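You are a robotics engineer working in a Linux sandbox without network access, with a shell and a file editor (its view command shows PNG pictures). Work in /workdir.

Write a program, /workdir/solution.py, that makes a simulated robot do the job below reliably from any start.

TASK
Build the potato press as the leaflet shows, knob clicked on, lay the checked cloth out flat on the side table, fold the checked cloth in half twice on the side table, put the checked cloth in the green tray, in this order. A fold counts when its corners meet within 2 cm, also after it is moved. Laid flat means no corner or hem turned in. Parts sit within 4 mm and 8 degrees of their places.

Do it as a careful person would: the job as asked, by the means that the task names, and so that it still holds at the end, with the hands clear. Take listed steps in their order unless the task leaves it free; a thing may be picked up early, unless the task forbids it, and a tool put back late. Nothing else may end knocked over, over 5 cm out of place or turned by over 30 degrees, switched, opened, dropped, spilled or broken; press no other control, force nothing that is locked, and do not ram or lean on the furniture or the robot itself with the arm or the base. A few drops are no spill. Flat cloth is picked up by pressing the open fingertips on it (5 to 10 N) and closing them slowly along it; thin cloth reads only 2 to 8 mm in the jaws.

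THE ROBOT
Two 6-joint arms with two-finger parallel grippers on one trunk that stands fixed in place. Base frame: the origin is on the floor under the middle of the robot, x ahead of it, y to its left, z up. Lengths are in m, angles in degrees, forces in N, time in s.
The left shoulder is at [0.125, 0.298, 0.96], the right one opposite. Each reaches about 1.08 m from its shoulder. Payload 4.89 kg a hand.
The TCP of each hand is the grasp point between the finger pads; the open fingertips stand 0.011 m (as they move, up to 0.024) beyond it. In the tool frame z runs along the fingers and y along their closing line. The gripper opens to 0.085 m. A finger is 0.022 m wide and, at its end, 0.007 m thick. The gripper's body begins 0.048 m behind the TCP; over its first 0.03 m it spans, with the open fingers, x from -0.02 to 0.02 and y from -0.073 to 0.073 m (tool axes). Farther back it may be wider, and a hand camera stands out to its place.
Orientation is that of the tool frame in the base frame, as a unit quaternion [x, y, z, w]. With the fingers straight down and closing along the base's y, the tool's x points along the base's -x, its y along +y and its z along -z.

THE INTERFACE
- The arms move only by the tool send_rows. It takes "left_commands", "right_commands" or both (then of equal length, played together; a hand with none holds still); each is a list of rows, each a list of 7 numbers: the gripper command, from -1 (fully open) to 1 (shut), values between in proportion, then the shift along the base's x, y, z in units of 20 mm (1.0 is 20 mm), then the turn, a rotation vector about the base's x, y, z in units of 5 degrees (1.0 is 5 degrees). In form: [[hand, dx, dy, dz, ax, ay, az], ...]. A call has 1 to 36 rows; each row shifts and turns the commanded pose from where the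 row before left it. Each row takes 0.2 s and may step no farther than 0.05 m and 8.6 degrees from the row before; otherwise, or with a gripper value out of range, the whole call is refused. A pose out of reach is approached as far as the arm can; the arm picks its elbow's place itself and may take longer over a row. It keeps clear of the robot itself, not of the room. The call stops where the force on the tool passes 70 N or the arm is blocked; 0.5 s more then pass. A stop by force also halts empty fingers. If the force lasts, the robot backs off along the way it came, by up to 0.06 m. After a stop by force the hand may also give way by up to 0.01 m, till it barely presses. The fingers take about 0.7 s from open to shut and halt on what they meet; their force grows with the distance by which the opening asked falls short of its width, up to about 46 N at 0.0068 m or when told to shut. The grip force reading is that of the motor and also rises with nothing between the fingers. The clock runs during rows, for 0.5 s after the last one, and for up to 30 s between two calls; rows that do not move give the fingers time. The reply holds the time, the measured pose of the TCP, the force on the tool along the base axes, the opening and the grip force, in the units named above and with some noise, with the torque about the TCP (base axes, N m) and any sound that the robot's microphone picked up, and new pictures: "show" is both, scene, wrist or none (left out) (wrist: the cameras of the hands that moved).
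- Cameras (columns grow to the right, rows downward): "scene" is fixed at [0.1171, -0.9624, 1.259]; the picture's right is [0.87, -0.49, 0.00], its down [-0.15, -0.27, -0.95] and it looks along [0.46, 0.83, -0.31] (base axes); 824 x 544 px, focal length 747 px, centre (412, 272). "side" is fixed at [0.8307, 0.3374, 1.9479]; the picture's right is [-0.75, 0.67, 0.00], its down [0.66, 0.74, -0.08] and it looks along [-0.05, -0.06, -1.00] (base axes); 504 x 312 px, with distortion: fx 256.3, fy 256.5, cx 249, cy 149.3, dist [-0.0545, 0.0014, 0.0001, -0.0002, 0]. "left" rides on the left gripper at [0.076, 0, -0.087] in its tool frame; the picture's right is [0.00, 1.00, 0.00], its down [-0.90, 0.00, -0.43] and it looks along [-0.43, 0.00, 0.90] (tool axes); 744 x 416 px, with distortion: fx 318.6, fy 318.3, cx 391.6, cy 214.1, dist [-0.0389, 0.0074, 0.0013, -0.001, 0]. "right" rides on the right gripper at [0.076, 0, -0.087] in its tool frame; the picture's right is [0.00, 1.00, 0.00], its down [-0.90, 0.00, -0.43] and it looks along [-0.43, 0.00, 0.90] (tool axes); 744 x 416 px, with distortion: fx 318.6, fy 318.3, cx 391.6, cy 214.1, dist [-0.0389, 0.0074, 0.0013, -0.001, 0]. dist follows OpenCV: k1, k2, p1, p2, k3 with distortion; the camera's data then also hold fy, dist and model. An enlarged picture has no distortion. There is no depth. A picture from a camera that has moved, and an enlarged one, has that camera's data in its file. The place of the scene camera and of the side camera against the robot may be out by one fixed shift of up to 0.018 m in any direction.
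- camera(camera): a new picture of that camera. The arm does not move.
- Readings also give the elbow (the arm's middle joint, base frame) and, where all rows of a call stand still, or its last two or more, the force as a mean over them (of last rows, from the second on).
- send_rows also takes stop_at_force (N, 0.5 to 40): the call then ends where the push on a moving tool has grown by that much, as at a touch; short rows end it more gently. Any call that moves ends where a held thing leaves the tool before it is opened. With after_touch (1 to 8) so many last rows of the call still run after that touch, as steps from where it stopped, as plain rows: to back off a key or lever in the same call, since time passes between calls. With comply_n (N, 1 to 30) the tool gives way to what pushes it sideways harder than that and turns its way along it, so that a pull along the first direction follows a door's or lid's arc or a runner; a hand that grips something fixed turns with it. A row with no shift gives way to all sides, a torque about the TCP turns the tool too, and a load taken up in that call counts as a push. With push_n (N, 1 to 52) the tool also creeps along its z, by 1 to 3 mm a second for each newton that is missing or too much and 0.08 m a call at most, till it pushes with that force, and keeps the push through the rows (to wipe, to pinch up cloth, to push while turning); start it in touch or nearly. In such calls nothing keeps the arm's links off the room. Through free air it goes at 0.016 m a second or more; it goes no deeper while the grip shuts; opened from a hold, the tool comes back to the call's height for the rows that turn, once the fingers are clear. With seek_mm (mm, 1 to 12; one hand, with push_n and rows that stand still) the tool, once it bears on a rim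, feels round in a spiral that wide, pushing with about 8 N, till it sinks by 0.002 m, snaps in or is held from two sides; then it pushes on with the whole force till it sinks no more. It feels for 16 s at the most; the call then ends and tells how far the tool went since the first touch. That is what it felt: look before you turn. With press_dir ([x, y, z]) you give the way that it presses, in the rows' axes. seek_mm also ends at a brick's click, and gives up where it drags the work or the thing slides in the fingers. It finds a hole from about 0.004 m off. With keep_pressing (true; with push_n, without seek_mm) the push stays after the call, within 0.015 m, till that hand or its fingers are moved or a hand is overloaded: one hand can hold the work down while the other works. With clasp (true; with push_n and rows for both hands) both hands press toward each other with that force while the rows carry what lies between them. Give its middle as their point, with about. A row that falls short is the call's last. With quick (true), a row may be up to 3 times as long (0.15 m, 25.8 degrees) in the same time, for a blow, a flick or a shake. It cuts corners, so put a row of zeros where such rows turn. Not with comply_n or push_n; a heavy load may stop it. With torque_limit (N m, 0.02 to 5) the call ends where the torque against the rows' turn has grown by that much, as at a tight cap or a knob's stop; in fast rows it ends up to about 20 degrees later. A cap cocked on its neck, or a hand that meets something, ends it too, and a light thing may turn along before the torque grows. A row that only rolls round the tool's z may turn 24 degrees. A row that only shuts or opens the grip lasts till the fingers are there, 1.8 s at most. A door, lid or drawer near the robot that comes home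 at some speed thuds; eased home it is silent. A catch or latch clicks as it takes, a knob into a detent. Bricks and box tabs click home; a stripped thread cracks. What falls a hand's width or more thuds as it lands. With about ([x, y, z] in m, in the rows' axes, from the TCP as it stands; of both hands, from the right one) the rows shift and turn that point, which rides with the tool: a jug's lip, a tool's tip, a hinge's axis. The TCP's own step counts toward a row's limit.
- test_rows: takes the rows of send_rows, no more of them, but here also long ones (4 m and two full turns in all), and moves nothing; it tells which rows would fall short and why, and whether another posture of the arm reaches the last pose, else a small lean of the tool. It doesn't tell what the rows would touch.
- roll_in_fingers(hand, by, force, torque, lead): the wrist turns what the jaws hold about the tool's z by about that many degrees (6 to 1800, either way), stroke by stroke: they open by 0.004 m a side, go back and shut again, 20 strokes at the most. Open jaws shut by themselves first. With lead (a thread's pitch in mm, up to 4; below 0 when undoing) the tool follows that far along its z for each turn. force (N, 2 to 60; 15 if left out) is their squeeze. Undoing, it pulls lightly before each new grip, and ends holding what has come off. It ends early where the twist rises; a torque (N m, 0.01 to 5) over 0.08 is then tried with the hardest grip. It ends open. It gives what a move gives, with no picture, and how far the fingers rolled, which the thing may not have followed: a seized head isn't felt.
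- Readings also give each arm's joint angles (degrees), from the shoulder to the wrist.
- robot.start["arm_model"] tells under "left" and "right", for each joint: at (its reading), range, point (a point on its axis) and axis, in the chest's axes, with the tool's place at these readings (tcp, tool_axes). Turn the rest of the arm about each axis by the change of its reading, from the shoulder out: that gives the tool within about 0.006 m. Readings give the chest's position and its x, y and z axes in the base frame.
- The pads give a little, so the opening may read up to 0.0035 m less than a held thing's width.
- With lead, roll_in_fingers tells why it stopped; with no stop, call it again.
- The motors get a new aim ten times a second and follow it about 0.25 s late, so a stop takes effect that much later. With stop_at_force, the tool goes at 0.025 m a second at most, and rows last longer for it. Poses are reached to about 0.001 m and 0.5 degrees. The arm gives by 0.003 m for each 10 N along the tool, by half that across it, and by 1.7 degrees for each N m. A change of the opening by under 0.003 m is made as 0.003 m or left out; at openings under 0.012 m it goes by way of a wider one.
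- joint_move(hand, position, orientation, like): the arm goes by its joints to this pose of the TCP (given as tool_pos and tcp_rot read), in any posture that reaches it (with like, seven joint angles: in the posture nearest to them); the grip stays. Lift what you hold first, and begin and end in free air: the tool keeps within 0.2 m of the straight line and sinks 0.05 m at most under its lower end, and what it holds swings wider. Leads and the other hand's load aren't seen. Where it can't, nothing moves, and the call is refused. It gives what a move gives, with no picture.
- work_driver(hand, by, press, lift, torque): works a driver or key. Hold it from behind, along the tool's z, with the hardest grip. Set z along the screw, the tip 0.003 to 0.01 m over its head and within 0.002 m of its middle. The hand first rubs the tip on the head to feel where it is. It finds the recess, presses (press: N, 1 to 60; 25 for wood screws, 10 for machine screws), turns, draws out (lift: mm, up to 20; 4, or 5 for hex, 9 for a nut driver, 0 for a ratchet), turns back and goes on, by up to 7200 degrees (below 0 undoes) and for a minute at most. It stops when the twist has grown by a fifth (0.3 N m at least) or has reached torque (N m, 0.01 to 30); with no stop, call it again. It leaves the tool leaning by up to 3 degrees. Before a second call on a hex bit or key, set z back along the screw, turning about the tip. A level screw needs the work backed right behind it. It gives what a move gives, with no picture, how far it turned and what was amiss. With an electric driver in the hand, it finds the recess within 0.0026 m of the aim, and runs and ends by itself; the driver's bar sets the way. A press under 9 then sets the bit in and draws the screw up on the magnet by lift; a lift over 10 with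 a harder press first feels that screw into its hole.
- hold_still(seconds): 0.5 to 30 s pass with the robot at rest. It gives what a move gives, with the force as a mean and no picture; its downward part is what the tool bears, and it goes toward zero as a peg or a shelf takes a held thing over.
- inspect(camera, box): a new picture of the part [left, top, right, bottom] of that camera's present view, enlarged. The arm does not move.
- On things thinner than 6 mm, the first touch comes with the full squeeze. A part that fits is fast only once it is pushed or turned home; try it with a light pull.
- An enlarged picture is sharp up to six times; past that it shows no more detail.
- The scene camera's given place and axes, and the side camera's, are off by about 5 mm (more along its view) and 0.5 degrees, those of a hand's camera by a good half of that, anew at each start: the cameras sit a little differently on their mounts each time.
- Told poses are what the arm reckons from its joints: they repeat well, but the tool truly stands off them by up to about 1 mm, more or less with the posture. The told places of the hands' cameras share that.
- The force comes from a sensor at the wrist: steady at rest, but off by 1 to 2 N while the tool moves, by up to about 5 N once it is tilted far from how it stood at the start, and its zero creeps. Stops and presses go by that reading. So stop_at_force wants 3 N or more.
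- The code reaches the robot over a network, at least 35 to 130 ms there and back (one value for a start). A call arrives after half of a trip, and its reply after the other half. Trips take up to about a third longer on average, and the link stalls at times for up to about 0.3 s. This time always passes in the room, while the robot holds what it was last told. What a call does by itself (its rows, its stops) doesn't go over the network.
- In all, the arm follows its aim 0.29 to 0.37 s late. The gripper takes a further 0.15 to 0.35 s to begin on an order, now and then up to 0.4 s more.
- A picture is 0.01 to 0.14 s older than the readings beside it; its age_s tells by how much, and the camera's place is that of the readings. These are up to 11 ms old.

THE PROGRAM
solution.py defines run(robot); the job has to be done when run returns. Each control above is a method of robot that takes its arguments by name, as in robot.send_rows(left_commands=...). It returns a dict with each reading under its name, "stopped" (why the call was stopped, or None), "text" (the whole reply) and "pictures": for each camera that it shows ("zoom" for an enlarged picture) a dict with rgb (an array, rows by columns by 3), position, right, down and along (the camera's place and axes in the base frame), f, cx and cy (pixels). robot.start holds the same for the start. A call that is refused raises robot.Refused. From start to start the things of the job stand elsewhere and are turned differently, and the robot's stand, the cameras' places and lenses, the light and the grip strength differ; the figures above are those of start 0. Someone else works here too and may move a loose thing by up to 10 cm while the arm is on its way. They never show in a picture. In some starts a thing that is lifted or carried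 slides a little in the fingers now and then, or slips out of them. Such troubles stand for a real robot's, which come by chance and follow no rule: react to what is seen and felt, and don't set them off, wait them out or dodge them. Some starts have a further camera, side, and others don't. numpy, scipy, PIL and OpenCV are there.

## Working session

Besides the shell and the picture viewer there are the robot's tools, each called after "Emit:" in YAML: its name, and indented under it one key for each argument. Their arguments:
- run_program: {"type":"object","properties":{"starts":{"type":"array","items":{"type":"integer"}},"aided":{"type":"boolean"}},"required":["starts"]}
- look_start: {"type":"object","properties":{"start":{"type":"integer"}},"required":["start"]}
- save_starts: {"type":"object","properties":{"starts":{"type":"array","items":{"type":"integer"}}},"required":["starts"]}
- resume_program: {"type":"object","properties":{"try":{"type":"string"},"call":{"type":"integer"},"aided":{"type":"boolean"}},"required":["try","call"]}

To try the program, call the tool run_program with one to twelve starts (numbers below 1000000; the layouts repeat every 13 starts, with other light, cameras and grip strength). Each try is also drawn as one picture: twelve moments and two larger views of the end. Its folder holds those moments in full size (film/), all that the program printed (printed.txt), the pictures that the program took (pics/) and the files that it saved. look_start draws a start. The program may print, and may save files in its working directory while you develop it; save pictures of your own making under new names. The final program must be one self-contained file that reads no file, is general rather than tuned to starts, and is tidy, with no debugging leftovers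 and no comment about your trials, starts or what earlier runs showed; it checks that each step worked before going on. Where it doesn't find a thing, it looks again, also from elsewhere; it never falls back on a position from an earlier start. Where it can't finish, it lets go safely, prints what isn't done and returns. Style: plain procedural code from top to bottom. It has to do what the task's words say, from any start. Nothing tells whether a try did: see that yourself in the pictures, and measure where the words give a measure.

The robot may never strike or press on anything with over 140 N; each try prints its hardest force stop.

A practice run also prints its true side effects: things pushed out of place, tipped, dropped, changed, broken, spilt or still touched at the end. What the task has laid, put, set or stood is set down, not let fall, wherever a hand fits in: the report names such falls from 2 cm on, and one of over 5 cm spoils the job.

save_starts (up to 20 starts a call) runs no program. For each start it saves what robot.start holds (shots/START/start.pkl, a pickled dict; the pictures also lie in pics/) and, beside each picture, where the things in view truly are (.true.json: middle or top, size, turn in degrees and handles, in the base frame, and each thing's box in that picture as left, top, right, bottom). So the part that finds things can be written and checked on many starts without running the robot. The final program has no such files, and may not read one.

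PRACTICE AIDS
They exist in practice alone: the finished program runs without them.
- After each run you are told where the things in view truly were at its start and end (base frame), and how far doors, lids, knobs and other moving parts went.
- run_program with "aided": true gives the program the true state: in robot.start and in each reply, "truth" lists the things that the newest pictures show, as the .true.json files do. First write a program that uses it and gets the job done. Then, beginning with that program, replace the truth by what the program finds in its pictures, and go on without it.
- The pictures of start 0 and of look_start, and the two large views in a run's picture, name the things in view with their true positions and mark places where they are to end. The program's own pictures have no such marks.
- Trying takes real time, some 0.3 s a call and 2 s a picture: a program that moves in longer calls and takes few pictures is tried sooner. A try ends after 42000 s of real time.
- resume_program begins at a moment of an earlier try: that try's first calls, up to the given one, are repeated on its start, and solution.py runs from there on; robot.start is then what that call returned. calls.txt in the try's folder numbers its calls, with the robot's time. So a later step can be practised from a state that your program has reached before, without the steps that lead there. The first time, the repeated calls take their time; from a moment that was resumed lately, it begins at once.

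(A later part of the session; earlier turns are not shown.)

```bash
cd /workdir && cat src/10_head.py src/20_vision.py src/25_flat_vision.py
```

```text
"""Build the potato press, spread the checked cloth, fold it twice and lay it in the green tray.

Lengths are in metres and angles in degrees, in the base frame. Poses are poses of the fingertips.
"""
import cv2
import numpy as np
from scipy.optimize import least_squares
from scipy.spatial.transform import Rotation

HANDS = ("left", "right")
SIDE = {"left": 1, "right": -1}
ARM_BASE = {"left": np.array([0.06, 0.42, 0.96]), "right": np.array([0.06, -0.42, 0.96])}
FINGERS_DOWN = Rotation.from_quat([0, 1, 0, 0])
TIP = 0.024            # how far the shut fingertips stand beyond the TCP
OPEN = 0.085           # widest opening of the fingers
TABLE = 0.74           # height of the side table
CLOTH = 0.333          # side of the cloth
TRAY = 0.225           # outer side of the tray
RIM = 0.025            # height of the tray's rim
FLOOR = TABLE + 0.004  # height of the tray's floor

# How the round things look from above. rings: (height, radius) of the circles that make the outline;
# patch: radii between which the colour is taken; colour: see colours(); edge: weights of red, green
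# and blue under which the thing is brighter than what lies round it.
PALE, DARK, RED, BRIGHT = (-1, 0, 1), (-1, 0, 0), (1, -1, 0), (0, 1, 0)
LOOKS = {
    "beaker": dict(rings=[(0.075, 0.0427)], patch=(0, 0.038), colour=(0.42, 0.18, -0.2), edge=PALE),
    "sieve": dict(rings=[(0.046, 0.047), (0.07, 0.0405)], patch=(0, 0.038), colour=(0.6, 0.22, -0.5), edge=PALE),
    "plunger": dict(rings=[(0.009, 0.036), (0.0, 0.036)], patch=(0.012, 0.031), colour=(0.55, 0.19, -1.2), edge=DARK),
    "lid": dict(rings=[(0.009, 0.043)], patch=(0.022, 0.04), colour=(0.62, 0.23, 0.45), edge=PALE),
    "knob": dict(rings=[(0.026, 0.02)], patch=(0, 0.015), colour=(-0.7, -0.9, -0.9), edge=RED),
    "filled sieve": dict(rings=[(0.046, 0.047), (0.07, 0.0405)], patch=(0, 0.038), colour=(0.58, 0.21, -1.1), edge=PALE),
    "pin": dict(rings=[(0.098, 0.005)], edge=BRIGHT),
}

# The parts in the leaflet's order. top, grip: heights of its top and of the fingertips on it; opening,
# width: of the fingers before and after they shut; rise: how much higher it sits in the press than on
# the table; onto: what the press looks like before, with the rise and the top of that.
PARTS = {
    "sieve": dict(top=0.07, grip=0.042, opening=0.085, width=0.0805, rise=0.03, onto=("beaker", 0.0, 0.075)),
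    "plunger": dict(top=0.098, grip=0.06, opening=0.04, width=0.0177, rise=0.033, onto=("sieve", 0.03, 0.1)),
    "lid": dict(top=0.022, grip=0.0115, opening=0.05, width=0.0347, rise=0.094, onto=("filled sieve", 0.03, 0.131)),
    "knob": dict(top=0.03, grip=0.008, opening=0.058, width=0.0397, rise=0.119, onto=("lid", 0.094, 0.131)),
}
ABOVE_PRESS = TABLE + 0.165  # the fingertips pass over everything at this height
LOOKOUTS = ((0.73, 0.5), (0.76, 0.15), (0.84, 0.62), (0.76, -0.1), (0.9, 0.35))

state = {}


class Failed(Exception):
    """A step did not work."""


# ---------------------------------------------------------------- geometry

def unit(v):
    return np.asarray(v, float) / np.linalg.norm(v)


def heading(v):
    return float(np.degrees(np.arctan2(v[1], v[0])))


def along(angle):
    return np.stack([np.cos(np.radians(angle)), np.sin(np.radians(angle))], -1)


def wrap(angle, period=360):
    return (angle + period / 2) % period - period / 2


def distance(a, b):
    return float(np.linalg.norm(np.subtract(a, b)))


# ---------------------------------------------------------------- pictures

def remounted(picture, error):
    """The picture with its camera shifted and turned by the error of its mount, in its own axes."""
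    axes = np.array([picture["right"], picture["down"], picture["along"]], float).T
    right, down, ahead = (axes @ Rotation.from_rotvec(error[3:]).as_matrix()).T
    return dict(picture, position=picture["position"] + axes @ error[:3], right=right, down=down, along=ahead)


def project(picture, xy, z):
    """Pixels at which points at height z show."""
    xy = np.asarray(xy, float)
    ray = np.concatenate([xy, np.full_like(xy[..., :1], z)], -1) - picture["position"]
    depth = np.maximum(ray @ picture["along"], 1e-3)
    x, y = ray @ picture["right"] / depth, ray @ picture["down"] / depth
    k1, k2, p1, p2, _ = picture.get("dist", (0, 0, 0, 0, 0))
    r2 = np.minimum(x * x + y * y, 3.0)
    gain = 1 + k1 * r2 + k2 * r2 * r2
    x, y = x * gain + 2 * p1 * x * y + p2 * (r2 + 2 * x * x), y * gain + p1 * (r2 + 2 * y * y) + 2 * p2 * x * y
    return np.stack([x * picture["f"] + picture["cx"], y * picture.get("fy", picture["f"]) + picture["cy"]], -1)


def unproject(picture, pixels, z):
    """Where pixels of an enlarged picture lie at height z."""
    x, y = ((pixels - [picture["cx"], picture["cy"]]) / picture["f"]).T
    ray = np.outer(x, picture["right"]) + np.outer(y, picture["down"]) + picture["along"]
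    return picture["position"][:2] + ray[:, :2] * ((z - picture["position"][2]) / ray[:, 2:])


def sample(picture, xy, z):
    """Colours of a grid of points at height z; NaN where the picture does not show them."""
    pixels = project(picture, xy, z).astype(np.float32)
    rgb = np.asarray(picture["rgb"], np.float32)
    return cv2.remap(rgb, pixels[..., 0], pixels[..., 1], cv2.INTER_LINEAR, borderValue=(np.nan,) * 3)


def grid(middle, half, step):
    """Points of a square in the base's x (rows) and y (columns)."""
    offsets = np.arange(-half, half, step)
    return np.stack(np.meshgrid(middle[0] + offsets, middle[1] + offsets, indexing="ij"), -1)


def wood_colour(picture):
    """Colour of the table top in this picture: that of its most common orange."""
    rgb = cv2.blur(np.asarray(picture["rgb"], np.float32), (5, 5))[::4, ::4].reshape(-1, 3) + 2
    blue, green = np.log(rgb[:, 2] / rgb[:, 0]), np.log(rgb[:, 1] / rgb[:, 0])
    orange = (blue < -0.55) & (green > -0.6) & (green < -0.1) & (rgb[:, 0] > 0.4 * np.percentile(rgb[:, 0], 95))
    if orange.sum() < 50:
        return np.median(rgb, 0)
    orange &= blue < np.percentile(blue[orange], 25) + 0.2
    return np.median(rgb[orange], 0)


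def colours(picture, xy, z):
    """Blue over red, green over red and brightness, as logarithms against the table top."""
    rgb = (cv2.GaussianBlur(sample(picture, xy, z), (0, 0), 0.8) + 2) / wood_colour(picture)
    logs = np.log(rgb)
    return np.stack([logs[..., 2] - logs[..., 0], logs[..., 1] - logs[..., 0], logs[..., 1]], -1)


def ring_mean(values, inner, outer, step):
    offsets = np.arange(-int(outer / step), int(outer / step) + 1) * step
    radius = np.hypot(*np.meshgrid(offsets, offsets))
    kernel = ((radius >= inner) & (radius <= outer)).astype(np.float32)
    return cv2.filter2D(values.astype(np.float32), -1, kernel / kernel.sum(), borderType=cv2.BORDER_CONSTANT)


def spot(picture, name, rise=0.0, near=None):
    """The place that looks most like a round thing, and how much so (0 to 1)."""
    look, step = LOOKS[name], 0.002
    height, radius = look["rings"][0]
    xy = grid(picture["position"][:2] + 0.15 * picture["along"][:2], 0.45, step) if near is None else grid(near, 0.19, step)
    seen = np.nan_to_num(colours(picture, xy, TABLE + rise + height))
    own = seen[..., 1] < -0.4 if name == "knob" else seen[..., 0] > 0.2
    filled = ring_mean(own, *look["patch"], step)
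    free = 1 - ring_mean(own, radius + 0.003, radius + 0.009, step)
    spread = (0.6, 0.4, 0.8) if name == "knob" else (0.2, 0.15, 0.4)
    off = (ring_mean(seen, *look["patch"], step) - look["colour"]) / spread
    wood = (np.abs(seen[..., 0]) < 0.25) & (np.abs(seen[..., 1]) < 0.15) & (seen[..., 2] != 0)
    on_table = np.clip(ring_mean(wood, radius + 0.006, radius + 0.03, step) * 2.5, 0, 1)
    score = filled ** 2 * free * on_table * np.exp(-0.5 * (off ** 2).sum(-1))
    best = np.unravel_index(np.argmax(score), score.shape)
    return xy[best], float(score[best])


def outline(picture, name, middle, rise=0.0, search=0.012):
    """Fit a round thing's outline. Gives its middle, the share of the outline found, and its pixels."""
    look = LOOKS[name]
    eye = picture["position"]
    z = TABLE + rise + look["rings"][0][0]
    scales = np.array([(eye[2] - z) / (eye[2] - TABLE - rise - height) for height, _ in look["rings"]])
    radii = scales * [radius for _, radius in look["rings"]]
    normals = along(np.arange(0, 360, 4.0))
    weights = np.array(look["edge"]) / wood_colour(picture)
    middle = np.array(middle, float)
    for reach in (search, search / 2, search / 5):
        middles = eye[:2] + np.outer(scales, middle - eye[:2])
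        outermost = np.argmax(normals @ middles.T + radii, 1)
        points = middles[outermost] + radii[outermost, None] * normals
        steps = np.arange(-reach - 0.001, reach + 0.001, 0.0002)
        profiles = sample(picture, points[:, None] + steps[:, None] * normals[:, None], z) @ weights
        fall = -np.gradient(cv2.GaussianBlur(profiles, (0, 0), sigmaX=2.5, sigmaY=0.6), axis=1)
        fall = np.nan_to_num(fall)[:, 5:-5]
        offsets, strength = steps[5:-5][np.argmax(fall, 1)], fall.max(1)
        usable = strength > max(0.0015, 0.15 * np.percentile(strength, 80))
        if usable.sum() < 15:
            return middle, 0.0, None
        fit = least_squares(lambda v: np.append((normals @ v[:2] + v[2] - offsets)[usable], 1.5 * v[2]),
                            np.zeros(3), loss="soft_l1" if reach == search else "cauchy", f_scale=reach / 8).x
        middle += fit[:2]
    good = usable & (np.abs(normals @ fit[:2] + fit[2] - offsets) < 0.0008)
    state['dr'] = fit[2]
    if abs(fit[2]) > 0.002:
        return middle, 0.0, None
    return middle, float(good.mean()), project(picture, (points + offsets[:, None] * normals)[good], z)


def mount_error(views, middle):
    """The error of the camera's mount under which all views of the lid agree, and what misfit stays."""
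    height, radius = LOOKS["lid"]["rings"][0]

    def misfit(v):
        rims = [unproject(remounted(picture, v[:6]), pixels, TABLE + height) for picture, pixels in views]
        return np.concatenate([np.linalg.norm(rim - v[6:8], axis=1) - radius - v[8] for rim in rims])

    prior = np.array([0.4, 0.4, 0.4, 0.2, 0.2, 0.2, 0, 0, 3])
    fit = least_squares(lambda v: np.append(misfit(v), prior * v), [0, 0, 0, 0, 0, 0, *middle, 0], x_scale=0.001).x
    state['fit'] = fit
    return fit[:6], float(np.sqrt(np.mean(misfit(fit) ** 2)))


def green(seen):
    return seen[..., 1] - 0.5 * seen[..., 0] > 0.22


def largest_patch(mask, xy, weights):
    """Outline and filled mask of the connected patch that holds the most weight."""
    mask = cv2.morphologyEx(mask.astype(np.uint8), cv2.MORPH_OPEN, np.ones((3, 3), np.uint8))
    count, labels = cv2.connectedComponents(mask)
    totals = np.bincount(labels.ravel(), weights.ravel(), count)[1:]
    if not totals.any():
        return np.zeros((0, 2)), np.zeros_like(mask)
    contours, _ = cv2.findContours(np.uint8(labels == 1 + np.argmax(totals)), cv2.RETR_EXTERNAL, cv2.CHAIN_APPROX_NONE)
    columns, rows = contours[0][:, 0].T
    return xy[rows, columns], cv2.drawContours(np.zeros_like(mask), contours, 0, 1, -1)


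def front_edge(picture):
    """The x of the table's front edge: where the wood begins, seen from the robot."""
    xy = grid(picture["position"][:2], 0.2, 0.001)
    tint = np.nanmedian(colours(picture, xy, TABLE)[..., 0], axis=1)
    tint, x = tint[np.isfinite(tint)], xy[np.isfinite(tint), 0, 0]
    first = np.argmax(np.convolve(tint < 0.2, np.ones(12), "valid") == 12)
    if first < 6:
        return None
    near = slice(first - 6, first + 7)
    return float(x[near][np.argmin(np.gradient(tint[near]))])


def tray_in(picture):
    """The tray's middle and the heading of its sides, or None."""
    xy = grid(picture["position"][:2] + 0.15 * picture["along"][:2], 0.4, 0.002)
    mask = green(np.nan_to_num(colours(picture, xy, TABLE + RIM)))
    rim, _ = largest_patch(mask, xy, mask)
    if len(rim) < 100:
        return None
    middle, sides, angle = cv2.minAreaRect(rim.astype(np.float32))
    state['tray sides'] = sides
    return (np.array(middle), angle) if np.abs(np.subtract(sides, TRAY)).max() < 0.02 else None


def cloth_in(picture, z=TABLE + 0.002):
    """The cloth's outline over the table, its area, and how much of a small disc it covers at each point.

    That share is a half along a straight hem and a quarter at a square corner.
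    """
    step = 0.001
    xy = grid(picture["position"][:2] + 0.1 * picture["along"][:2], 0.36, step)
    seen = np.nan_to_num(colours(picture, xy, z))
    woven = (seen[..., 0] > 0.3) & ~green(seen) & (xy[..., 0] > state["edge"])
    checks = cv2.erode(np.uint8(woven & (seen[..., 0] > 1.05)), np.ones((3, 3), np.uint8))
    woven &= cv2.distanceTransform(1 - checks, cv2.DIST_L2, 3) < 0.055 / step
    hem, filled = largest_patch(woven, xy, checks)
    rows, columns = np.round((hem - xy[0, 0]) / step).astype(int).T
    return dict(hem=hem, cover=ring_mean(filled, 0, 0.018, step)[rows, columns], area=filled.sum() * step ** 2,
                middle=xy[filled > 0].mean(0) if len(hem) else None)


def outmost_tip(cloth, toward, away_from=None):
    """The pointed part of the cloth's outline that sticks out farthest toward a heading."""
    score = cloth["hem"] @ along(toward) - 0.6 * np.maximum(cloth["cover"] - 0.34, 0)
    if away_from is not None:
        score[np.linalg.norm(cloth["hem"] - away_from, axis=1) < 0.06] = -np.inf
    near = np.linalg.norm(cloth["hem"] - cloth["hem"][np.argmax(score)], axis=1) < 0.008
    return cloth["hem"][near][np.argmin(cloth["cover"][near])]


def corners_of(cloth):
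    """Corners of the four straight lines that fit the outline: near right, near left, far left, far right."""
    middle, _, angle = cv2.minAreaRect(cloth["hem"].astype(np.float32))
    lines = []
    for bearing in wrap(angle, 90) + np.array([-90, 180, 90, 0]):
        out, sideways = (cloth["hem"] - middle) @ along(bearing), (cloth["hem"] - middle) @ along(bearing + 90)
        on_side = (out > 0) & (np.abs(sideways) < 0.8 * np.abs(sideways).max())
        slope, offset = np.polyfit(sideways[on_side], out[on_side], 1)
        lines.append(np.append(along(bearing) - slope * along(bearing + 90), -offset))
    crossings = np.cross(lines, np.roll(lines, -1, axis=0))
    return middle + crossings[:, :2] / crossings[:, 2:]


def sides_of(corners):
    """Lengths of the near, left, far and right side."""
    return np.linalg.norm(corners - np.roll(corners, -1, axis=0), axis=1)


def corner_gaps(cloth, corners):
    """How far the outline falls short of each corner."""
    return np.linalg.norm(cloth["hem"][:, None] - corners, axis=2).min(0)
```

```bash
cd /workdir && cat src/30_arms.py src/40_press.py
```

```text
# ---------------------------------------------------------------- arms

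def turn_of(hand):
    return Rotation.from_quat(state["now"][hand + "_tcp_rot"])


def tcp(hand):
    return np.array(state["now"][hand + "_tool_pos"], float)


def tip(hand):
    return tcp(hand) + turn_of(hand).apply([0, 0, TIP])


def width(hand):
    return state["now"][hand + "_grip_width"]


def yaw_of(hand):
    return heading(turn_of(hand).apply([0, 1, 0])) - 90


def leant(turn, lean, toward):
    """A turn of the hand, leant so that the fingers point toward a heading."""
    return Rotation.from_rotvec(lean * np.append(along(toward - 90), 0), degrees=True) * turn


def spare_reach(hand, point, turn):
    """How much farther the arm could stretch with its fingertips at this pose."""
    fingers = turn.apply([0, 0, 1])
    wrist = point - (0.242 + TIP) * fingers - ARM_BASE[hand]
    swing = heading(wrist) + SIDE[hand] * np.degrees(np.arcsin(0.134 / np.hypot(*wrist[:2])))
    across = np.append(along(swing + 90), 0)
    forearm_end = wrist - 0.1 * unit(np.cross(fingers, across))
    return 0.816 - np.linalg.norm(forearm_end - (forearm_end @ across) * across)


def pose(hand, xy, z, yaw, lean=0.0, toward=0.0, give=None):
    """Fingertips at a place, turned by yaw and leant toward a heading.

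    Where the arm needs it to reach, the hand leans further: away from the arm's base, or toward `give`.
    """
    point = np.array([xy[0], xy[1], z], float)
    turn = leant(Rotation.from_euler("z", yaw, degrees=True) * FINGERS_DOWN, lean, toward)
    give = heading(point - ARM_BASE[hand]) if give is None else give
    more = next((angle for angle in range(0, 60, 2) if spare_reach(hand, point, leant(turn, angle, give)) > 0.012), 60)
    return point, leant(turn, more, give)


def shifted(hand, *shifts):
    """Poses that lie by these shifts from the hand's present one."""
    return [(tip(hand) + shift, turn_of(hand)) for shift in shifts]


def grip_command(opening):
    return float(np.clip(1 - 2 * opening / OPEN, -1, 1))


def send(rows, **options):
    """Play rows for one hand or both. Tells whether a touch that was asked for ended them."""
    count = len(next(iter(rows.values())))
    for first in range(0, count, 36):
        commands = {hand + "_commands": rows[hand][first:first + 36] for hand in rows}
        state["now"] = state["robot"].send_rows(**commands, **options)
        stopped = state["now"]["stopped"]
        if stopped and "stop_at_force" in options and "asked" in stopped:
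            return True
        if stopped:
            raise Failed(stopped)
    return False


def drawn_in(hand, point, turn):
    """A place on the way, drawn toward the arm's base if it is out of reach."""
    missing = max(0.004 - spare_reach(hand, point, turn), 0)
    return point - missing * np.append(unit((point - ARM_BASE[hand])[:2]), 0)


def move(paths, step=0.04, opening=None, **options):
    """Take hands through lists of poses, together. Tells whether a touch that was asked for ended the way."""
    if opening is not None:
        state["opening"].update(dict.fromkeys(paths, opening))
    tracks = {hand: [(tip(hand), turn_of(hand))] for hand in paths}
    for goals in zip(*paths.values()):
        starts = [track[-1] for track in tracks.values()]
        shifts = [goal[0] - start[0] for start, goal in zip(starts, goals)]
        swings = [(goal[1] * start[1].inv()).as_rotvec() for start, goal in zip(starts, goals)]
        count = 1 + int(max(np.linalg.norm(shifts, axis=1).max() / step, np.linalg.norm(swings, axis=1).max() / np.radians(8)))
        for hand, start, shift, swing in zip(paths, starts, shifts, swings):
            for share in np.arange(1, count + 1) / count:
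                turn = Rotation.from_rotvec(share * swing) * start[1]
                tracks[hand].append((drawn_in(hand, start[0] + share * shift, turn), turn))
    rows = {hand: [] for hand in paths}
    for hand, track in tracks.items():
        for (point, turn), (next_point, next_turn) in zip(track, track[1:]):
            shift = next_point - point - next_turn.apply([0, 0, TIP]) + turn.apply([0, 0, TIP])
            swing = (next_turn * turn.inv()).as_rotvec(degrees=True)
            rows[hand].append([grip_command(state["opening"][hand]), *(shift / 0.02).tolist(), *(swing / 5).tolist()])
    if send(rows, **options):
        return True
    if any(distance(tip(hand), path[-1][0]) > 0.015 for hand, path in paths.items()):
        raise Failed("an arm fell short of its aim")
    return False


def set_fingers(hands, openings, **options):
    """Take the fingers through some openings, a row each, while the hands stay."""
    state["opening"].update(dict.fromkeys(hands, openings[-1]))
    send({hand: [[grip_command(opening)] + [0.0] * 6 for opening in openings] for hand in hands}, **options)


def press_down(hands, force, rows, **options):
    set_fingers(hands, [0.0] * rows, push_n=force, press_dir=[0, 0, -1], **options)


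def raise_hands(hands):
    """Raise empty hands till they pass over everything."""
    low = [hand for hand in hands if tip(hand)[2] < ABOVE_PRESS - 0.005]
    if low:
        move({hand: [pose(hand, tip(hand)[:2], ABOVE_PRESS, yaw_of(hand))] for hand in low})


def park(hand):
    """Take a hand back from the table, out of the other's way."""
    place = (0.55, -0.3) if hand == "right" else (0.55, 0.5)
    if distance(tip(hand)[:2], place) > 0.01:
        raise_hands([hand])
        move({hand: [pose(hand, place, TABLE + 0.25, 0)]}, opening=OPEN)


def look(middle=None, z=TABLE, half=None):
    """A picture from the left hand's camera: all of it, or enlarged round a place."""
    if middle is None:
        picture = state["robot"].camera(camera="left")["pictures"]["left"]
    else:
        first, turn, point = state["camera"]
        change = turn_of("left") * turn.inv()
        camera = dict(first, position=tcp("left") + change.apply(first["position"] - point),
                      **{axis: change.apply(first[axis]) for axis in ("right", "down", "along")})
        pixel = project(camera, middle, z)
        size = half * camera["f"] / ((np.append(middle, z) - camera["position"]) @ camera["along"])
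        box = np.clip([pixel - size, pixel + size], 0, first["rgb"].shape[1::-1])
        picture = state["robot"].inspect(camera="left", box=box.astype(int).ravel().tolist())["pictures"]["zoom"]
    return remounted(picture, state["mount"])


def look_over(middle, z, yaw, ahead, depth, half, opening=None):
    """Bring the left camera `depth` above a place and `ahead` before it, and take an enlarged picture."""
    move({"left": [pose("left", middle + (0.076 - ahead) * along(yaw), z + depth - 0.111, yaw)]}, opening=opening)
    return look(middle, z, half)


def search(what, recognise, lookouts):
    """Look from one place after another until something is recognised in the picture."""
    raise_hands(["left"])
    for place in lookouts:
        move({"left": [pose("left", place, TABLE + 0.39, 0)]}, opening=OPEN)
        found = recognise(look())
        if found is not None:
            return found
    raise Failed(f"the {what} is not to be seen")


# ---------------------------------------------------------------- the press

def find_parts(name, rise=0.0, others=()):
    """Roughly where a round thing is, and where those of the others are that show in the same picture."""
    def recognise(picture):
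        middle, score = spot(picture, name, rise)
        if score > 0.3:
            return middle, [place for place, score in (spot(picture, other) for other in others) if score > 0.3]

    return search(name, recognise, LOOKOUTS)


def calibrate():
    """Learn how the left camera sits on its mount, from four views of the lid."""
    z = TABLE + LOOKS["lid"]["rings"][0][0]
    for _ in range(4):
        middle, _ = find_parts("lid")
        views = []
        for yaw, ahead, depth in ((80, 0, 0.27), (80, 0.085, 0.23), (-80, 0.085, 0.23), (-80, 0, 0.27)):
            picture = look_over(middle, z, yaw, ahead, depth, 0.07)
            middle, share, pixels = outline(picture, "lid", middle, search=0.016)
            if share < 0.6:
                break
            views.append((picture, pixels))
        else:
            error, misfit = mount_error(views, middle)
            if misfit < 0.0005:
                state["mount"] = error
                return
    raise Failed("the views of the lid do not agree")


def free_yaw(middle, others):
    """The turn of the hand over a part that keeps its fingers and camera farthest from other things."""
    def room(yaw):
        outermost = middle + np.array([0.06, 0.06, -0.085])[:, None] * along(yaw + np.array([90, -90, 0]))
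        nearest = min(distance(point, other) for point in outermost for other in others)
        return min(nearest, 0.1) - 1e-4 * abs(yaw + 45)

    return max(range(-90, 90, 15), key=room)


def take(name, middle, rise, others):
    """Grip a part. Gives its place and the height of the fingertips over its foot."""
    part = PARTS[name]
    top = TABLE + rise + part["top"]
    yaw = free_yaw(middle, others) if others else -80
    depth = max(0.22, ABOVE_PRESS + 0.111 - top)
    picture = look_over(middle, top, yaw, 0.04, depth, LOOKS[name]["rings"][0][1] + 0.03, part["opening"])
    middle, share, _ = outline(picture, name, middle, rise, 0.015)
    if share < 0.55:
        raise Failed(f"the {name} is not where it was")

    grasp = pose("left", middle, TABLE + rise + part["grip"], yaw)
    move({"left": [(np.append(middle, z), grasp[1]) for z in (max(ABOVE_PRESS, top + 0.03), top + 0.012)]}, step=0.03)
    again, share, _ = outline(look(), name, middle, rise, 0.008)
    if share < 0.6 or distance(again, middle) > 0.003:
        raise Failed(f"the {name} has moved")
    if move({"left": [grasp]}, step=0.01, stop_at_force=6) and tip("left")[2] > grasp[0][2] + 0.004:
        raise Failed(f"the fingers met something over the {name}")
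    set_fingers(["left"], [0.0])
    state["taken from"] = tip("left"), turn_of("left")
    check_held(name)
    return tip("left")[2] - TABLE - rise


def check_held(name):
    if abs(width("left") - PARTS[name]["width"]) > 0.004:
        raise Failed(f"the {name} is not in the fingers")


def let_go(name):
    set_fingers(["left"], [min(OPEN, PARTS[name]["width"] + 0.016)])
    state["taken from"] = None
    move({"left": shifted("left", [0, 0, 0.04])}, step=0.025)


def put_back(name):
    """Set a part that is still in the fingers down where it was taken, and free the hand."""
    if state["taken from"] and width("left") > 0.008:
        point, turn = state["taken from"]
        if distance(tip("left"), point) > 0.025:
            above = point + [0, 0, 0.15]
            move({"left": shifted("left", [0, 0, above[2] - tip("left")[2]]) + [(above, turn), (point + [0, 0, 0.025], turn)]}, step=0.03)
        move({"left": [(point - [0, 0, 0.005], turn)]}, step=0.005, stop_at_force=5)
    let_go(name)


def aim_at_press(name, z, turn):
    """With a part in hand at height z, find the middle of what it goes onto."""
    onto, rise, top = PARTS[name]["onto"]
    beside = 0.06 * unit(turn.apply([-1, 0, 0])[:2])
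    for _ in range(3):
        move({"left": [(np.append(state["press"] + beside, z), turn)]}, step=0.04)
        check_held(name)
        picture = look(state["press"], TABLE + top, 0.065)
        middle, share, _ = outline(picture, onto, state["press"], rise, 0.015)
        if share > 0.55:
            state["press"] = middle
            if name in ("lid", "knob"):
                pin, share, _ = outline(picture, "pin", middle, PARTS["plunger"]["rise"], 0.004)
                return pin if share > 0.6 and distance(pin, middle) < 0.004 else middle
            return middle
        move({"left": shifted("left", np.append(beside, 0.06))})
        middle, score = spot(look(), onto, rise, near=state["press"])
        if score < 0.1:
            break
        state["press"] = middle
    state["press"] = None
    raise Failed("the press is not where it was")


def put_on(name, grip):
    """Carry the part in hand to the press and lower it till it sits; the knob is pressed till it clicks."""
    part = PARTS[name]
    clear = TABLE + part["onto"][2] + grip
    seat = TABLE + part["rise"] + grip
    turn = pose("left", state["press"], seat, -80)[1] if turn_of("left").apply([0, 0, 1])[2] < -0.999 else turn_of("left")
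    move({"left": shifted("left", [0, 0, max(clear + 0.04, TABLE + 0.115 + grip) - tip("left")[2]])}, step=0.04)
    check_held(name)
    for _ in range(3):
        aim = aim_at_press(name, tip("left")[2], turn)
        move({"left": [(np.append(aim, z), turn) for z in (clear + 0.03, clear + 0.012)]}, step=0.03)
        check_held(name)
        touched = move({"left": [(np.append(aim, seat - 0.008), turn)]}, step=0.005, stop_at_force=5)
        if touched and tip("left")[2] > seat + 0.004:
            press_down(["left"], 10, 3, seek_mm=5)
        if touched and -0.006 < tip("left")[2] - seat < 0.02 and (name != "knob" or click()):
            return
        move({"left": shifted("left", [0, 0, clear + 0.04 - tip("left")[2]])}, step=0.02)
    raise Failed(f"the {name} does not go into its place")


def click():
    """Press the knob home. Tells whether it was heard to click."""
    for force in (35, 52):
        if "snap" not in state["now"]["text"]:
            press_down(["left"], force, 10)
    return "snap" in state["now"]["text"]


def sits_in_press(name):
    """Look whether a part stands at its height and in the middle of the press."""
    part = PARTS[name]
    raise_hands(["left"])
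    picture = look_over(state["press"], TABLE + part["rise"] + part["top"], -80, 0.02, 0.19, 0.07, OPEN)
    middle, share, _ = outline(picture, "pin" if name == "plunger" else name, state["press"], part["rise"], 0.006)
    return share > 0.55 and distance(middle, state["press"]) < 0.004


def build_press():
    calibrate()
    names = list(PARTS)
    for index, name in enumerate(names):
        part, on_press, trouble = PARTS[name], False, None
        for _ in range(6):
            try:
                if state["press"] is None:
                    state["press"], _ = find_parts(*part["onto"][:2])
                if on_press:
                    on_press = False
                    grip = take(name, state["press"], part["rise"], [])
                else:
                    middle, others = find_parts(name, others=names[index + 1:])
                    grip = take(name, middle, 0.0, others + [state["press"]])
                put_on(name, grip)
                let_go(name)
                if sits_in_press(name):
                    break
                on_press, trouble = True, f"the {name} does not sit right"
            except Failed as reason:
                trouble = reason
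                put_back(name)
        else:
            raise Failed(trouble)


def make_room():
    """Slide the press to the left, in the fork of the open fingers, where it stands in the cloth's way."""
    for _ in range(4):
        press, goal = state["press"], state["tray side"] + 0.56
        if press[1] > goal - 0.02:
            return
        way = np.clip(heading((state["edge"] + 0.19 - press[0], goal - press[1])), 80, 100)
        end = press + along(way) * (goal - press[1]) / along(way)[1]

        def fork(behind, z):
            return pose("left", behind, z, way - 180, 45, way)

        raise_hands(["left"])
        move({"left": [fork(press - 0.07 * along(way), ABOVE_PRESS + 0.03)]}, opening=0.06)
        move({"left": [fork(press - 0.07 * along(way), TABLE + z) for z in (0.05, 0.018)]}, step=0.025)
        move({"left": [fork(end - 0.038 * along(way), TABLE + 0.018)]}, step=0.012)
        move({"left": [fork(end - 0.075 * along(way), z) for z in (TABLE + 0.02, ABOVE_PRESS + 0.03)]}, step=0.03)

        move({"left": [pose("left", end - 0.075 * along(way), ABOVE_PRESS + 0.03, -80)]})
        picture = look_over(end, TABLE + PARTS["lid"]["rise"], -80, 0.02, 0.24, 0.08, OPEN)
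        state["press"], share, _ = outline(picture, "lid", end, PARTS["lid"]["rise"], 0.02)
        if share < 0.55:
            state["press"], _ = find_parts("lid", PARTS["lid"]["rise"])
    raise Failed("the press stays in the cloth's way")
```

```bash
cd /workdir && cat src/50_cloth.py src/60_run.py; cat dev/wrap.py dev/build.sh dev/x_press.py
```

```text
# ---------------------------------------------------------------- the cloth

def find_tray():
    """Note the tray's middle, the heading of its sides, and the y that its leftmost part has."""
    park("right")
    state["tray"], angle = search("green tray", tray_in, ((0.74, 0.0), (0.7, -0.1), (0.8, 0.1)) + LOOKOUTS)
    state["tray heading"] = wrap(angle + 10, 90) - 10
    state["tray side"] = state["tray"][1] + (TRAY / 2 - 0.015) * np.abs(along(angle)).sum() + 0.015


def find_cloth(y):
    """Look for the cloth, first about this y, then closely from straight above it."""
    def recognise(picture):
        cloth = cloth_in(picture)
        return cloth["hem"] if cloth["area"] > 0.01 else None

    park("right")
    hem = search("cloth", recognise, ((state["edge"] + 0.12, y),) + LOOKOUTS)
    middle, size = (hem.min(0) + hem.max(0)) / 2, np.ptp(hem, axis=0).max()
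    point = np.array([hem[:, 0].min() + 0.09, middle[1], TABLE + max(0.25, 1.45 * size - 0.111)])
    while spare_reach("left", point, FINGERS_DOWN) < 0.012:
        point[0] -= 0.01
    move({"left": [(point, FINGERS_DOWN)]})
    cloth = cloth_in(look(middle, TABLE, size / 2 + 0.05))
    if cloth["area"] < 0.01:
        raise Failed("the cloth is not where it was")
    return cloth


def pinch(spots, bite, thinnest=0.0009, thickest=0.012):
    """Press the open fingertips on the cloth and shut them slowly along it. spots: place and yaw by hand."""
    paths = {}
    for hand, (place, yaw) in spots.items():
        outward = yaw if abs(wrap(yaw - heading(place - ARM_BASE[hand][:2]))) < 90 else yaw + 180
        paths[hand] = [pose(hand, place, TABLE + z, yaw, give=outward) for z in (0.12, 0.06, 0.03, 0.014, 0.005)]
    move({hand: path[:2] for hand, path in paths.items()}, opening=bite)
    move({hand: path[2:] for hand, path in paths.items()}, step=0.02)
    set_fingers(spots, [bite, bite, *np.arange(bite - 0.005, 0.0115, -0.005), 0, 0, 0], push_n=7, press_dir=[0, 0, -1])
    move({hand: shifted(hand, [0, 0, 0.02]) for hand in spots}, step=0.02)
    check_cloth_held(spots, thinnest, thickest)


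def check_cloth_held(hands, thinnest=0.0009, thickest=0.02):
    if not all(thinnest < width(hand) < thickest for hand in hands):
        raise Failed("the cloth is not in the fingers as it should be")


def release(hands, opening=0.04):
    set_fingers(hands, [opening])
    move({hand: shifted(hand, [0, 0, 0.012], [0, 0, 0.03], [0, 0, 0.08]) for hand in hands})


def give_up_hold():
    """Lay whatever the fingers still hold of the cloth on the table, and let go of it."""
    hands = [hand for hand in HANDS if state["opening"][hand] == 0]
    if not hands:
        return
    middle = np.mean([tip(hand) for hand in hands], axis=0)
    if middle[2] > TABLE + 0.06 and max(width(hand) for hand in hands) > 0.0009:
        way = ((max(middle[0], state["edge"] + 0.1), TABLE + 0.12), (state["edge"] + 0.38, TABLE + 0.02))
        sideways = state["tray side"] + 0.19 - middle[1]
        move({hand: [pose(hand, tip(hand)[:2] + [x - middle[0], sideways], z, yaw_of(hand)) for x, z in way]
              for hand in hands}, step=0.04)
    release(hands)


def take_tips(cloth):
    """Pinch the tips that stick out of the crumpled cloth to the left and toward the robot.

    Gives the yaws at which they hang untwisted, or None if the left one had first to be drawn out.
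    """
    left = outmost_tip(cloth, 100)
    right = outmost_tip(cloth, 157, away_from=left)
    inward = unit(cloth["middle"] - left)
    yaw = wrap(heading(inward) + 90, 180)
    pinch({"left": (left + 0.016 * inward, yaw)}, 0.04)
    if distance(left, right) < 0.17:
        place = tip("left")[:2] + (0.215 - distance(left, right)) * along(70)
        move({"left": [pose("left", place, TABLE + 0.008, yaw)]}, step=0.02)
        release(["left"])
        return None
    across = unit((cloth["middle"] - right) * [1, 0.5])
    pinch({"right": (right + 0.015 * across, (heading(across) + 35) / 2)}, 0.04)
    return {"left": wrap(yaw - 70 - heading(inward)), "right": 50}


def take_near_corners(cloth, bite, inset):
    """Pinch the two corners next to the robot, one finger of each hand at the hem."""
    corners = {hand: outmost_tip(cloth, 180 - 45 * SIDE[hand]) for hand in HANDS}
    if distance(*corners.values()) < 0.17:
        return take_tips(cloth)
    inward = heading(corners["left"] - corners["right"]) - 90
    pinch({hand: (corners[hand] + 0.013 * along(inward - 90 * SIDE[hand]) + (inset + bite / 2) * along(inward),
                  inward - 90 * SIDE[hand]) for hand in HANDS}, bite, thickest=0.0065)
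    return {"left": -90, "right": 90}


def spread(yaws, end):
    """Hang the cloth before the table, stretch it, and draw it up over the edge till the hands are `end` in."""
    edge, y = state["edge"], state["tray side"] + CLOTH / 2 + 0.022
    half = np.clip(distance(tip("left"), tip("right")) / 2, 0.095, 0.13)

    def both(way):
        return {hand: [pose(hand, (edge + x, y + SIDE[hand] * half), TABLE + z, yaws[hand]) for x, z in way] for hand in HANDS}

    lift = {hand: [pose(hand, tip(hand)[:2] - [0.03, 0], TABLE + 0.16, yaws[hand])] for hand in HANDS}
    move({hand: lift[hand] + path for hand, path in both(((0.025, 0.34), (-0.055, 0.32))).items()})
    check_cloth_held(HANDS)
    wider = {hand: shifted(hand, [0, SIDE[hand] * (0.16 - half), 0]) for hand in HANDS}
    taut = move(wider, step=0.005, stop_at_force=4)
    check_cloth_held(HANDS)
    half = (tip("left")[1] - tip("right")[1]) / 2 - 0.001 * taut
    move(both(((-0.045, 0.1), (0.045, 0.04), (end - 0.02, 0.015), (end, 0.007))))
    check_cloth_held(HANDS)
    set_fingers(HANDS, [0.025])
    move(both(((end + 0.015, 0.009), (end + 0.035, 0.012), (end + 0.04, 0.027), (end + 0.02, 0.08))))


def smooth_far_corners(corners):
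    """Stroke the two far corners outward with shut fingers and press them flat."""
    places = {"left": corners[2], "right": corners[3]}
    outward = {hand: unit(places[hand] - corners.mean(0)) for hand in HANDS}
    way = ((0.06, 0.14), (0.06, 0.06), (0.05, 0.014), (0.03, 0.01), (0.02, 0.006), (0.011, 0.0045))
    move({hand: [pose(hand, places[hand] - back * outward[hand], TABLE + z, heading(outward[hand]) - 90 * SIDE[hand])
                 for back, z in way] for hand in HANDS}, opening=0.0)
    press_down(HANDS, 5, 8)
    move({hand: shifted(hand, [0, 0, 0.02], [0, 0, 0.08]) for hand in HANDS})


def lies_square(cloth, corners):
    """Whether the cloth shows its whole size, square to the table's edge and clear of it and of the tray."""
    return (cloth["area"] > 0.955 * CLOTH ** 2 and np.abs(sides_of(corners) - CLOTH - 0.002).max() < 0.014
            and abs(corners[0, 0] - corners[1, 0]) < 0.04 and corners[:, 0].min() > state["edge"] + 0.003
            and state["tray side"] - 0.005 < corners[:, 1].min() < state["tray side"] + 0.06)


def lay_flat():
    """Spread the cloth out till nothing is turned in. Gives its corners."""
    strokes, trouble = 0, "the cloth does not come flat"
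    for attempt in range(14):
        try:
            cloth = find_cloth(state["tray side"] + 0.19)
            if cloth["area"] < 0.55 * CLOTH ** 2:
                yaws = take_tips(cloth)
            else:
                corners = corners_of(cloth)
                gaps = corner_gaps(cloth, corners)
                if strokes is not None and lies_square(cloth, corners) and gaps[:2].max() < 0.01 and state["squared"]:
                    if strokes > 0 and gaps[2:].max() < 0.008:
                        return corners
                    if strokes < 2:
                        smooth_far_corners(corners)
                        strokes += 1
                        continue
                yaws = take_near_corners(cloth, *((0.035, -0.005), (0.045, -0.002))[state["misses"] % 2])
            if yaws:
                state["squared"] = yaws["right"] == 90
                spread(yaws, 0.33 if state["squared"] else 0.345)
                strokes = 0
        except Failed as reason:
            trouble = reason
            state["misses"] += 1
            give_up_hold()
    raise Failed(trouble)


def fold_once(corners):
    """Lift the cloth by the middles of its near and far hems and lay it down doubled. Gives the strip's corners."""
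    near, far = corners[:2].mean(0), corners[2:].mean(0)
    inward = unit(far - near)
    pinch({"left": (far - 0.016 * inward, heading(corners[2] - corners[3]) - 90),
           "right": (near + 0.015 * inward, heading(corners[1] - corners[0]) - 90)}, 0.05, thickest=0.0045)
    side, half = state["tray side"], distance(tip("left"), tip("right")) / 2
    lift = {hand: [pose(hand, tip(hand)[:2], TABLE + 0.08, yaw_of(hand))] for hand in HANDS}
    move(lift, step=0.03)
    probe("f1lift")
    way = ((0.21, 0.18), (0.31, 0.18), (0.32, 0.155), (0.27, 0.125), (0.22, 0.08), (0.16, 0.035), (0.11, 0.015), (0.06, 0.008))
    move({hand: [pose(hand, (state["edge"] + 0.19 + SIDE[hand] * half, side + y), TABLE + z, 0) for y, z in way]
          for hand in HANDS}, step=0.03)
    check_cloth_held(HANDS)
    release(HANDS)

    cloth = find_cloth(side + 0.12)
    corners = corners_of(cloth)
    if np.abs(sides_of(corners) - [0.17, 0.342, 0.17, 0.342]).max() > 0.014:
        raise Failed("the corners of the first fold do not meet")
    return corners


def abreast(middle, z, half, lean, toward=0.0):
    """Poses of both hands side by side, `half` from a place, the cameras outward, leant toward a heading."""
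    return {hand: pose(hand, middle + SIDE[hand] * half * along(toward + 90), z, toward - 90 * SIDE[hand], lean, toward)
            for hand in HANDS}


def move_abreast(poses, **options):
    move({hand: [pair[hand] for pair in poses] for hand in HANDS}, **options)


def draw_back(opening):
    """Open the fingers a little and draw both hands back along them."""
    move({hand: shifted(hand, *[[0, 0, 0.004]] * 3) for hand in HANDS}, opening=opening)
    move({hand: shifted(hand, *np.outer([-0.015, -0.035, -0.08], turn_of(hand).apply([0, 0, 1]))) for hand in HANDS}, step=0.03)


def fold_again(corners):
    """Lift the strip by its middle and lay it down doubled, the new fold just over the table's edge."""
    edge, y = state["edge"], state["tray side"] + 0.14
    open_side, fold_side = corners[1:3].mean(0), corners[[0, 3]].mean(0)
    inward = unit(fold_side - open_side)
    yaw = heading(corners[2:].mean(0) - corners[:2].mean(0))
    pinch({"left": (open_side + 0.018 * inward, yaw - 90), "right": (fold_side - 0.022 * inward, yaw + 90)}, 0.05, 0.0028)
    half = distance(tip("left"), tip("right")) / 2
    move({hand: [pose(hand, tip(hand)[:2], TABLE + 0.18, -90 * SIDE[hand])] for hand in HANDS}, step=0.04)
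    way = ((0.275, 0.18, 10), (0.285, 0.16, 15), (0.225, 0.125, 15), (0.165, 0.07, 25), (0.105, 0.032, 38),
           (0.06, 0.018, 50), (0.03, 0.013, 62), (0.0, 0.011, 70), (-0.001, 0.005, 70))
    move_abreast([abreast((edge + x, y), TABLE + z, half, lean) for x, z, lean in way], step=0.03)
    check_cloth_held(HANDS, 0.0028)
    probe("f2laid")
    draw_back(0.02)

    cloth = find_cloth(y)
    return cloth


def put_in_tray(cloth):
    """Take the folded cloth by the fold that overhangs the table and draw it over the far rim into the tray."""
    edge, half = state["edge"], 0.064
    across = cloth["hem"][cloth["hem"][:, 0] < edge + 0.03, 1]
    y = (across.min() + across.max()) / 2
    find_tray()
    raise_hands(HANDS)
    move({hand: [pose(hand, (edge - 0.01, y + SIDE[hand] * 0.12), TABLE + 0.2, -90 * SIDE[hand], 30)] for hand in HANDS}, opening=0.05)
    move_abreast([abreast((edge + x, y), TABLE + z, half, 72) for x, z in ((-0.055, 0.04), (-0.04, 0.002), (-0.002, -0.004))], step=0.04)
    probe("clamp0")
    for x, z, opening in ((0.0, 0.002, 0.03), (0.001, 0.005, 0.015)):
        move_abreast([abreast((edge + x, y), TABLE + z, half, 72)], step=0.003, opening=opening)
    set_fingers(HANDS, [0.0])
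    probe("clamp1")
    check_cloth_held(HANDS, 0.003)

    tray, toward = state["tray"], state["tray heading"]
    lift = [abreast((edge + x, y), TABLE + z, half, lean) for x, z, lean in ((0.005, 0.03, 68), (0.085, 0.14, 45), (0.125, 0.2, 40))]
    over = [abreast((tray + (edge + 0.125, y)) / 2, TABLE + 0.21, half, 40, toward / 2)]
    move_abreast(lift + over, step=0.04)
    check_cloth_held(HANDS, 0.003)
    probe("carry")
    way = ((0.12, 0.2), (0.125, 0.15), (0.09, 0.12), (0.04, 0.075), (0.0, 0.04), (-0.03, 0.018), (-0.05, 0.011))
    move_abreast([abreast(tray + s * along(toward), FLOOR + z, half, 42, toward) for s, z in way], step=0.03)
    check_cloth_held(HANDS, 0.003)
    probe("intray")
    draw_back(0.016)
    find_cloth(tray[1])


def probe(name):
    pass


# ---------------------------------------------------------------- the job

def begin(robot):
    state.update({"robot": robot, "now": robot.start, "mount": np.zeros(6), "press": None, "taken from": None,
                  "opening": dict.fromkeys(HANDS, OPEN), "squared": False, "misses": 0})
    state["camera"] = robot.camera(camera="left")["pictures"]["left"], turn_of("left"), tcp("left")
    park("right")


def run(robot):
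    begin(robot)
    try:
        build_press()
        state["edge"] = search("table's edge", front_edge, ((0.72, 0.1),) + LOOKOUTS)
        find_tray()
        make_room()
        put_in_tray(fold_again(fold_once(lay_flat())))
    except Failed as reason:
        print("Not done:", reason)
        give_up_hold()
    for hand in HANDS:
        park(hand)


# ================================================================ dev only: logging proxy
import pickle as _pk, sys as _sys, os as _os, traceback as _tb, functools as _ft, warnings as _w
_D = dict(n=0, truth=None, depth=0, calls=0)
def log(*a):
    with open('log.txt', 'a') as f: f.write(' '.join(str(x) for x in a) + '\n')
def _r(v, k=1000): return str((np.array(v, float) * k).round().astype(int).tolist()).replace(' ', '')
def startno(): return int(_os.getcwd().split('start')[-1].split('_')[0])
def _true(name):
    for t in _D['truth'] or []:
        if t['name'] == name: return t
def _who():
    f = _sys._getframe(2); out = []
    while f and f.f_code.co_name != '_solution_run':
        if not f.f_code.co_name.startswith(('_', '<')): out.append(f.f_code.co_name)
        f = f.f_back
    return out
def _cloth(tag):
    t = _true('checked cloth')
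    if t and 'own_corners' in t: log('CLOTH', tag, t.get('lies_open'), _r(np.array(t['own_corners']) - [0, 0, .74]))
class _Proxy:
    def __init__(s, r): s._r = r; s.start = r.start; s.Refused = r.Refused
    def __getattr__(s, k):
        fn = getattr(s._r, k)
        def _call(**kw):
            r = fn(**kw); who = _who(); _D['calls'] += 1
            if k in ('camera', 'inspect'):
                _D['truth'] = r.get('truth'); _D['n'] += 1
                p = list(r['pictures'].values())[0]
                tag = _D.pop('tag', None) or '-'.join([w for w in who if w not in ('look', 'look_over', 'search', 'run')][:2]).replace('_', '')+('Z' if k == 'inspect' else '')
                _pk.dump(dict(p, truth=r.get('truth'), mount=state.get('mount'), edge=state.get('edge'), now={a: b for a, b in state['now'].items() if a not in ('pictures', 'truth', 'text')}), open(f"p{_D['n']:03d}_{tag}.pkl", 'wb'))
                log('  pic', _D['n'], tag, 'call', _D['calls'])
                if 'findcloth' in tag and k == 'inspect': _cloth(tag)
            elif k == 'send_rows':
                hs = [h for h in HANDS if h + '_commands' in kw]
                odd = [l[:150] for l in r['text'].split('\n') if 'reach' in l or 'short' in l or 'meet' in l or 'heard' in l or 'felt' in l]
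                log('  %.1f #%d' % (r['clock'], _D['calls']), '/'.join([w for w in who if w not in ('send', 'move', 'run')][:3]), len(kw[hs[0] + '_commands']),
                    *['%s %s F%s w%.1f' % (h[0], _r(np.array(r[h + '_tool_pos']) + Rotation.from_quat(r[h + '_tcp_rot']).apply([0, 0, TIP])), _r(r[h + '_force'], 1), 1000 * r[h + '_grip_width']) for h in hs],
                    ('STOP ' + r['stopped'][:110]) if r['stopped'] else '', ('ODD ' + str(odd)) if odd else '')
            return r
        return _call
def _trace(name, show=lambda v: ''):
    fn = globals()[name]
    @_ft.wraps(fn)
    def _w(*a, **k):
        try: v = fn(*a, **k)
        except Failed as e: log('FAIL', name, [x for x in a if isinstance(x, str)], e); raise
        log('OK', name, [x for x in a if isinstance(x, str)], show(v)); return v
    globals()[name] = _w
def _f(v): return np.round(v, 4).tolist() if v is not None else None
for _n in ('take', 'put_on', 'sits_in_press', 'aim_at_press', 'click', 'lies_square', 'corners_of', 'corner_gaps', 'sides_of', 'front_edge', 'outmost_tip'): _trace(_n, lambda v: _f(np.array(v, float)) if v is not None else '')
for _n in ('build_press', 'make_room', 'lay_flat', 'fold_once', 'fold_again', 'put_in_tray', 'take_tips', 'take_near_corners', 'spread', 'smooth_far_corners', 'pinch', 'give_up_hold', 'put_back'):
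    if _n in globals(): _trace(_n)
_trace('outline', lambda v: (_f(v[0]), round(v[1], 2))); _trace('spot', lambda v: (_f(v[0]), round(v[1], 2)))
_trace('mount_error', lambda v: (_f(v[0]), round(v[1], 5))); _trace('tray_in', lambda v: v and (_f(v[0]), round(v[1], 1)))
_trace('cloth_in', lambda v: round(v['area'] / CLOTH ** 2, 3))
def probe(name):
    for cam in PROBES.get(name, ()):
        _D['tag'] = name + cam[0]
        if cam == 'scene':
            if 'scene' not in _D: _D['scene'] = state['robot']._r.camera(camera='scene')['pictures']['scene']; _D['calls'] += 1
            c = _D['scene']; m = (tip('left') + tip('right')) / 2; m[2] = max(0.76, m[2] - 0.06); u = project(c, m[:2] + [0.04, 0], m[2]); s = 0.18 * c['f'] / ((m - c['position']) @ c['along'])
            b = np.clip([u - [s, .6 * s], u + [s, .6 * s]], 0, c['rgb'].shape[1::-1]).astype(int).ravel().tolist()
            if b[2] > b[0] + 20 and b[3] > b[1] + 20: state['robot'].inspect(camera='scene', box=b)
            else: state['robot'].camera(camera='scene')
        else: state['robot'].camera(camera=cam)
    if name in PROBES: _cloth(name)
PROBES = dict(f1lift=('left', 'right'), f2laid=('scene',), clamp0=('left',), clamp1=('left',), carry=('scene',), intray=('left', 'scene'))
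_solution_run = run
def run(robot):
    try: (globals().get('experiment') or _solution_run)(_Proxy(robot))
    except Exception: log('CRASH', _tb.format_exc()); print(_tb.format_exc()[-600:])
    log('END', state['now']['clock'])
#!/bin/bash
# build.sh            -> final ; build.sh dev [extra.py] -> with logging proxy
cd /workdir
if [ "$1" = dev ]; then cat src/*.py dev/wrap.py $2 > solution.py; else cat src/*.py > solution.py; fi
python -m py_compile solution.py && rm -rf __pycache__ && wc -l solution.py
def experiment(robot):
    begin(robot)
    try:
        build_press()
        state["edge"] = search("table's edge", front_edge, ((0.72, 0.1),) + LOOKOUTS)
        find_tray()
        make_room()
        c = find_cloth(state['tray side'] + 0.19)
        if startno() % 2:
            for z in (0.735, 0.72):
                move({'left': [pose('left', (0.55, 0.2), 0.9, -90, 40), pose('left', (0.57, 0.2), z, -90, 72)]}, opening=0.0)
                move({'left': [pose('left', (0.61, 0.2), z, -90, 72)]}, step=0.002, stop_at_force=3); log('EDGE', z, tip('left'), state['edge'])
                move({'left': shifted('left', [-0.03, 0, 0])})
    except Failed as reason:
        print("Not done:", reason)
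```

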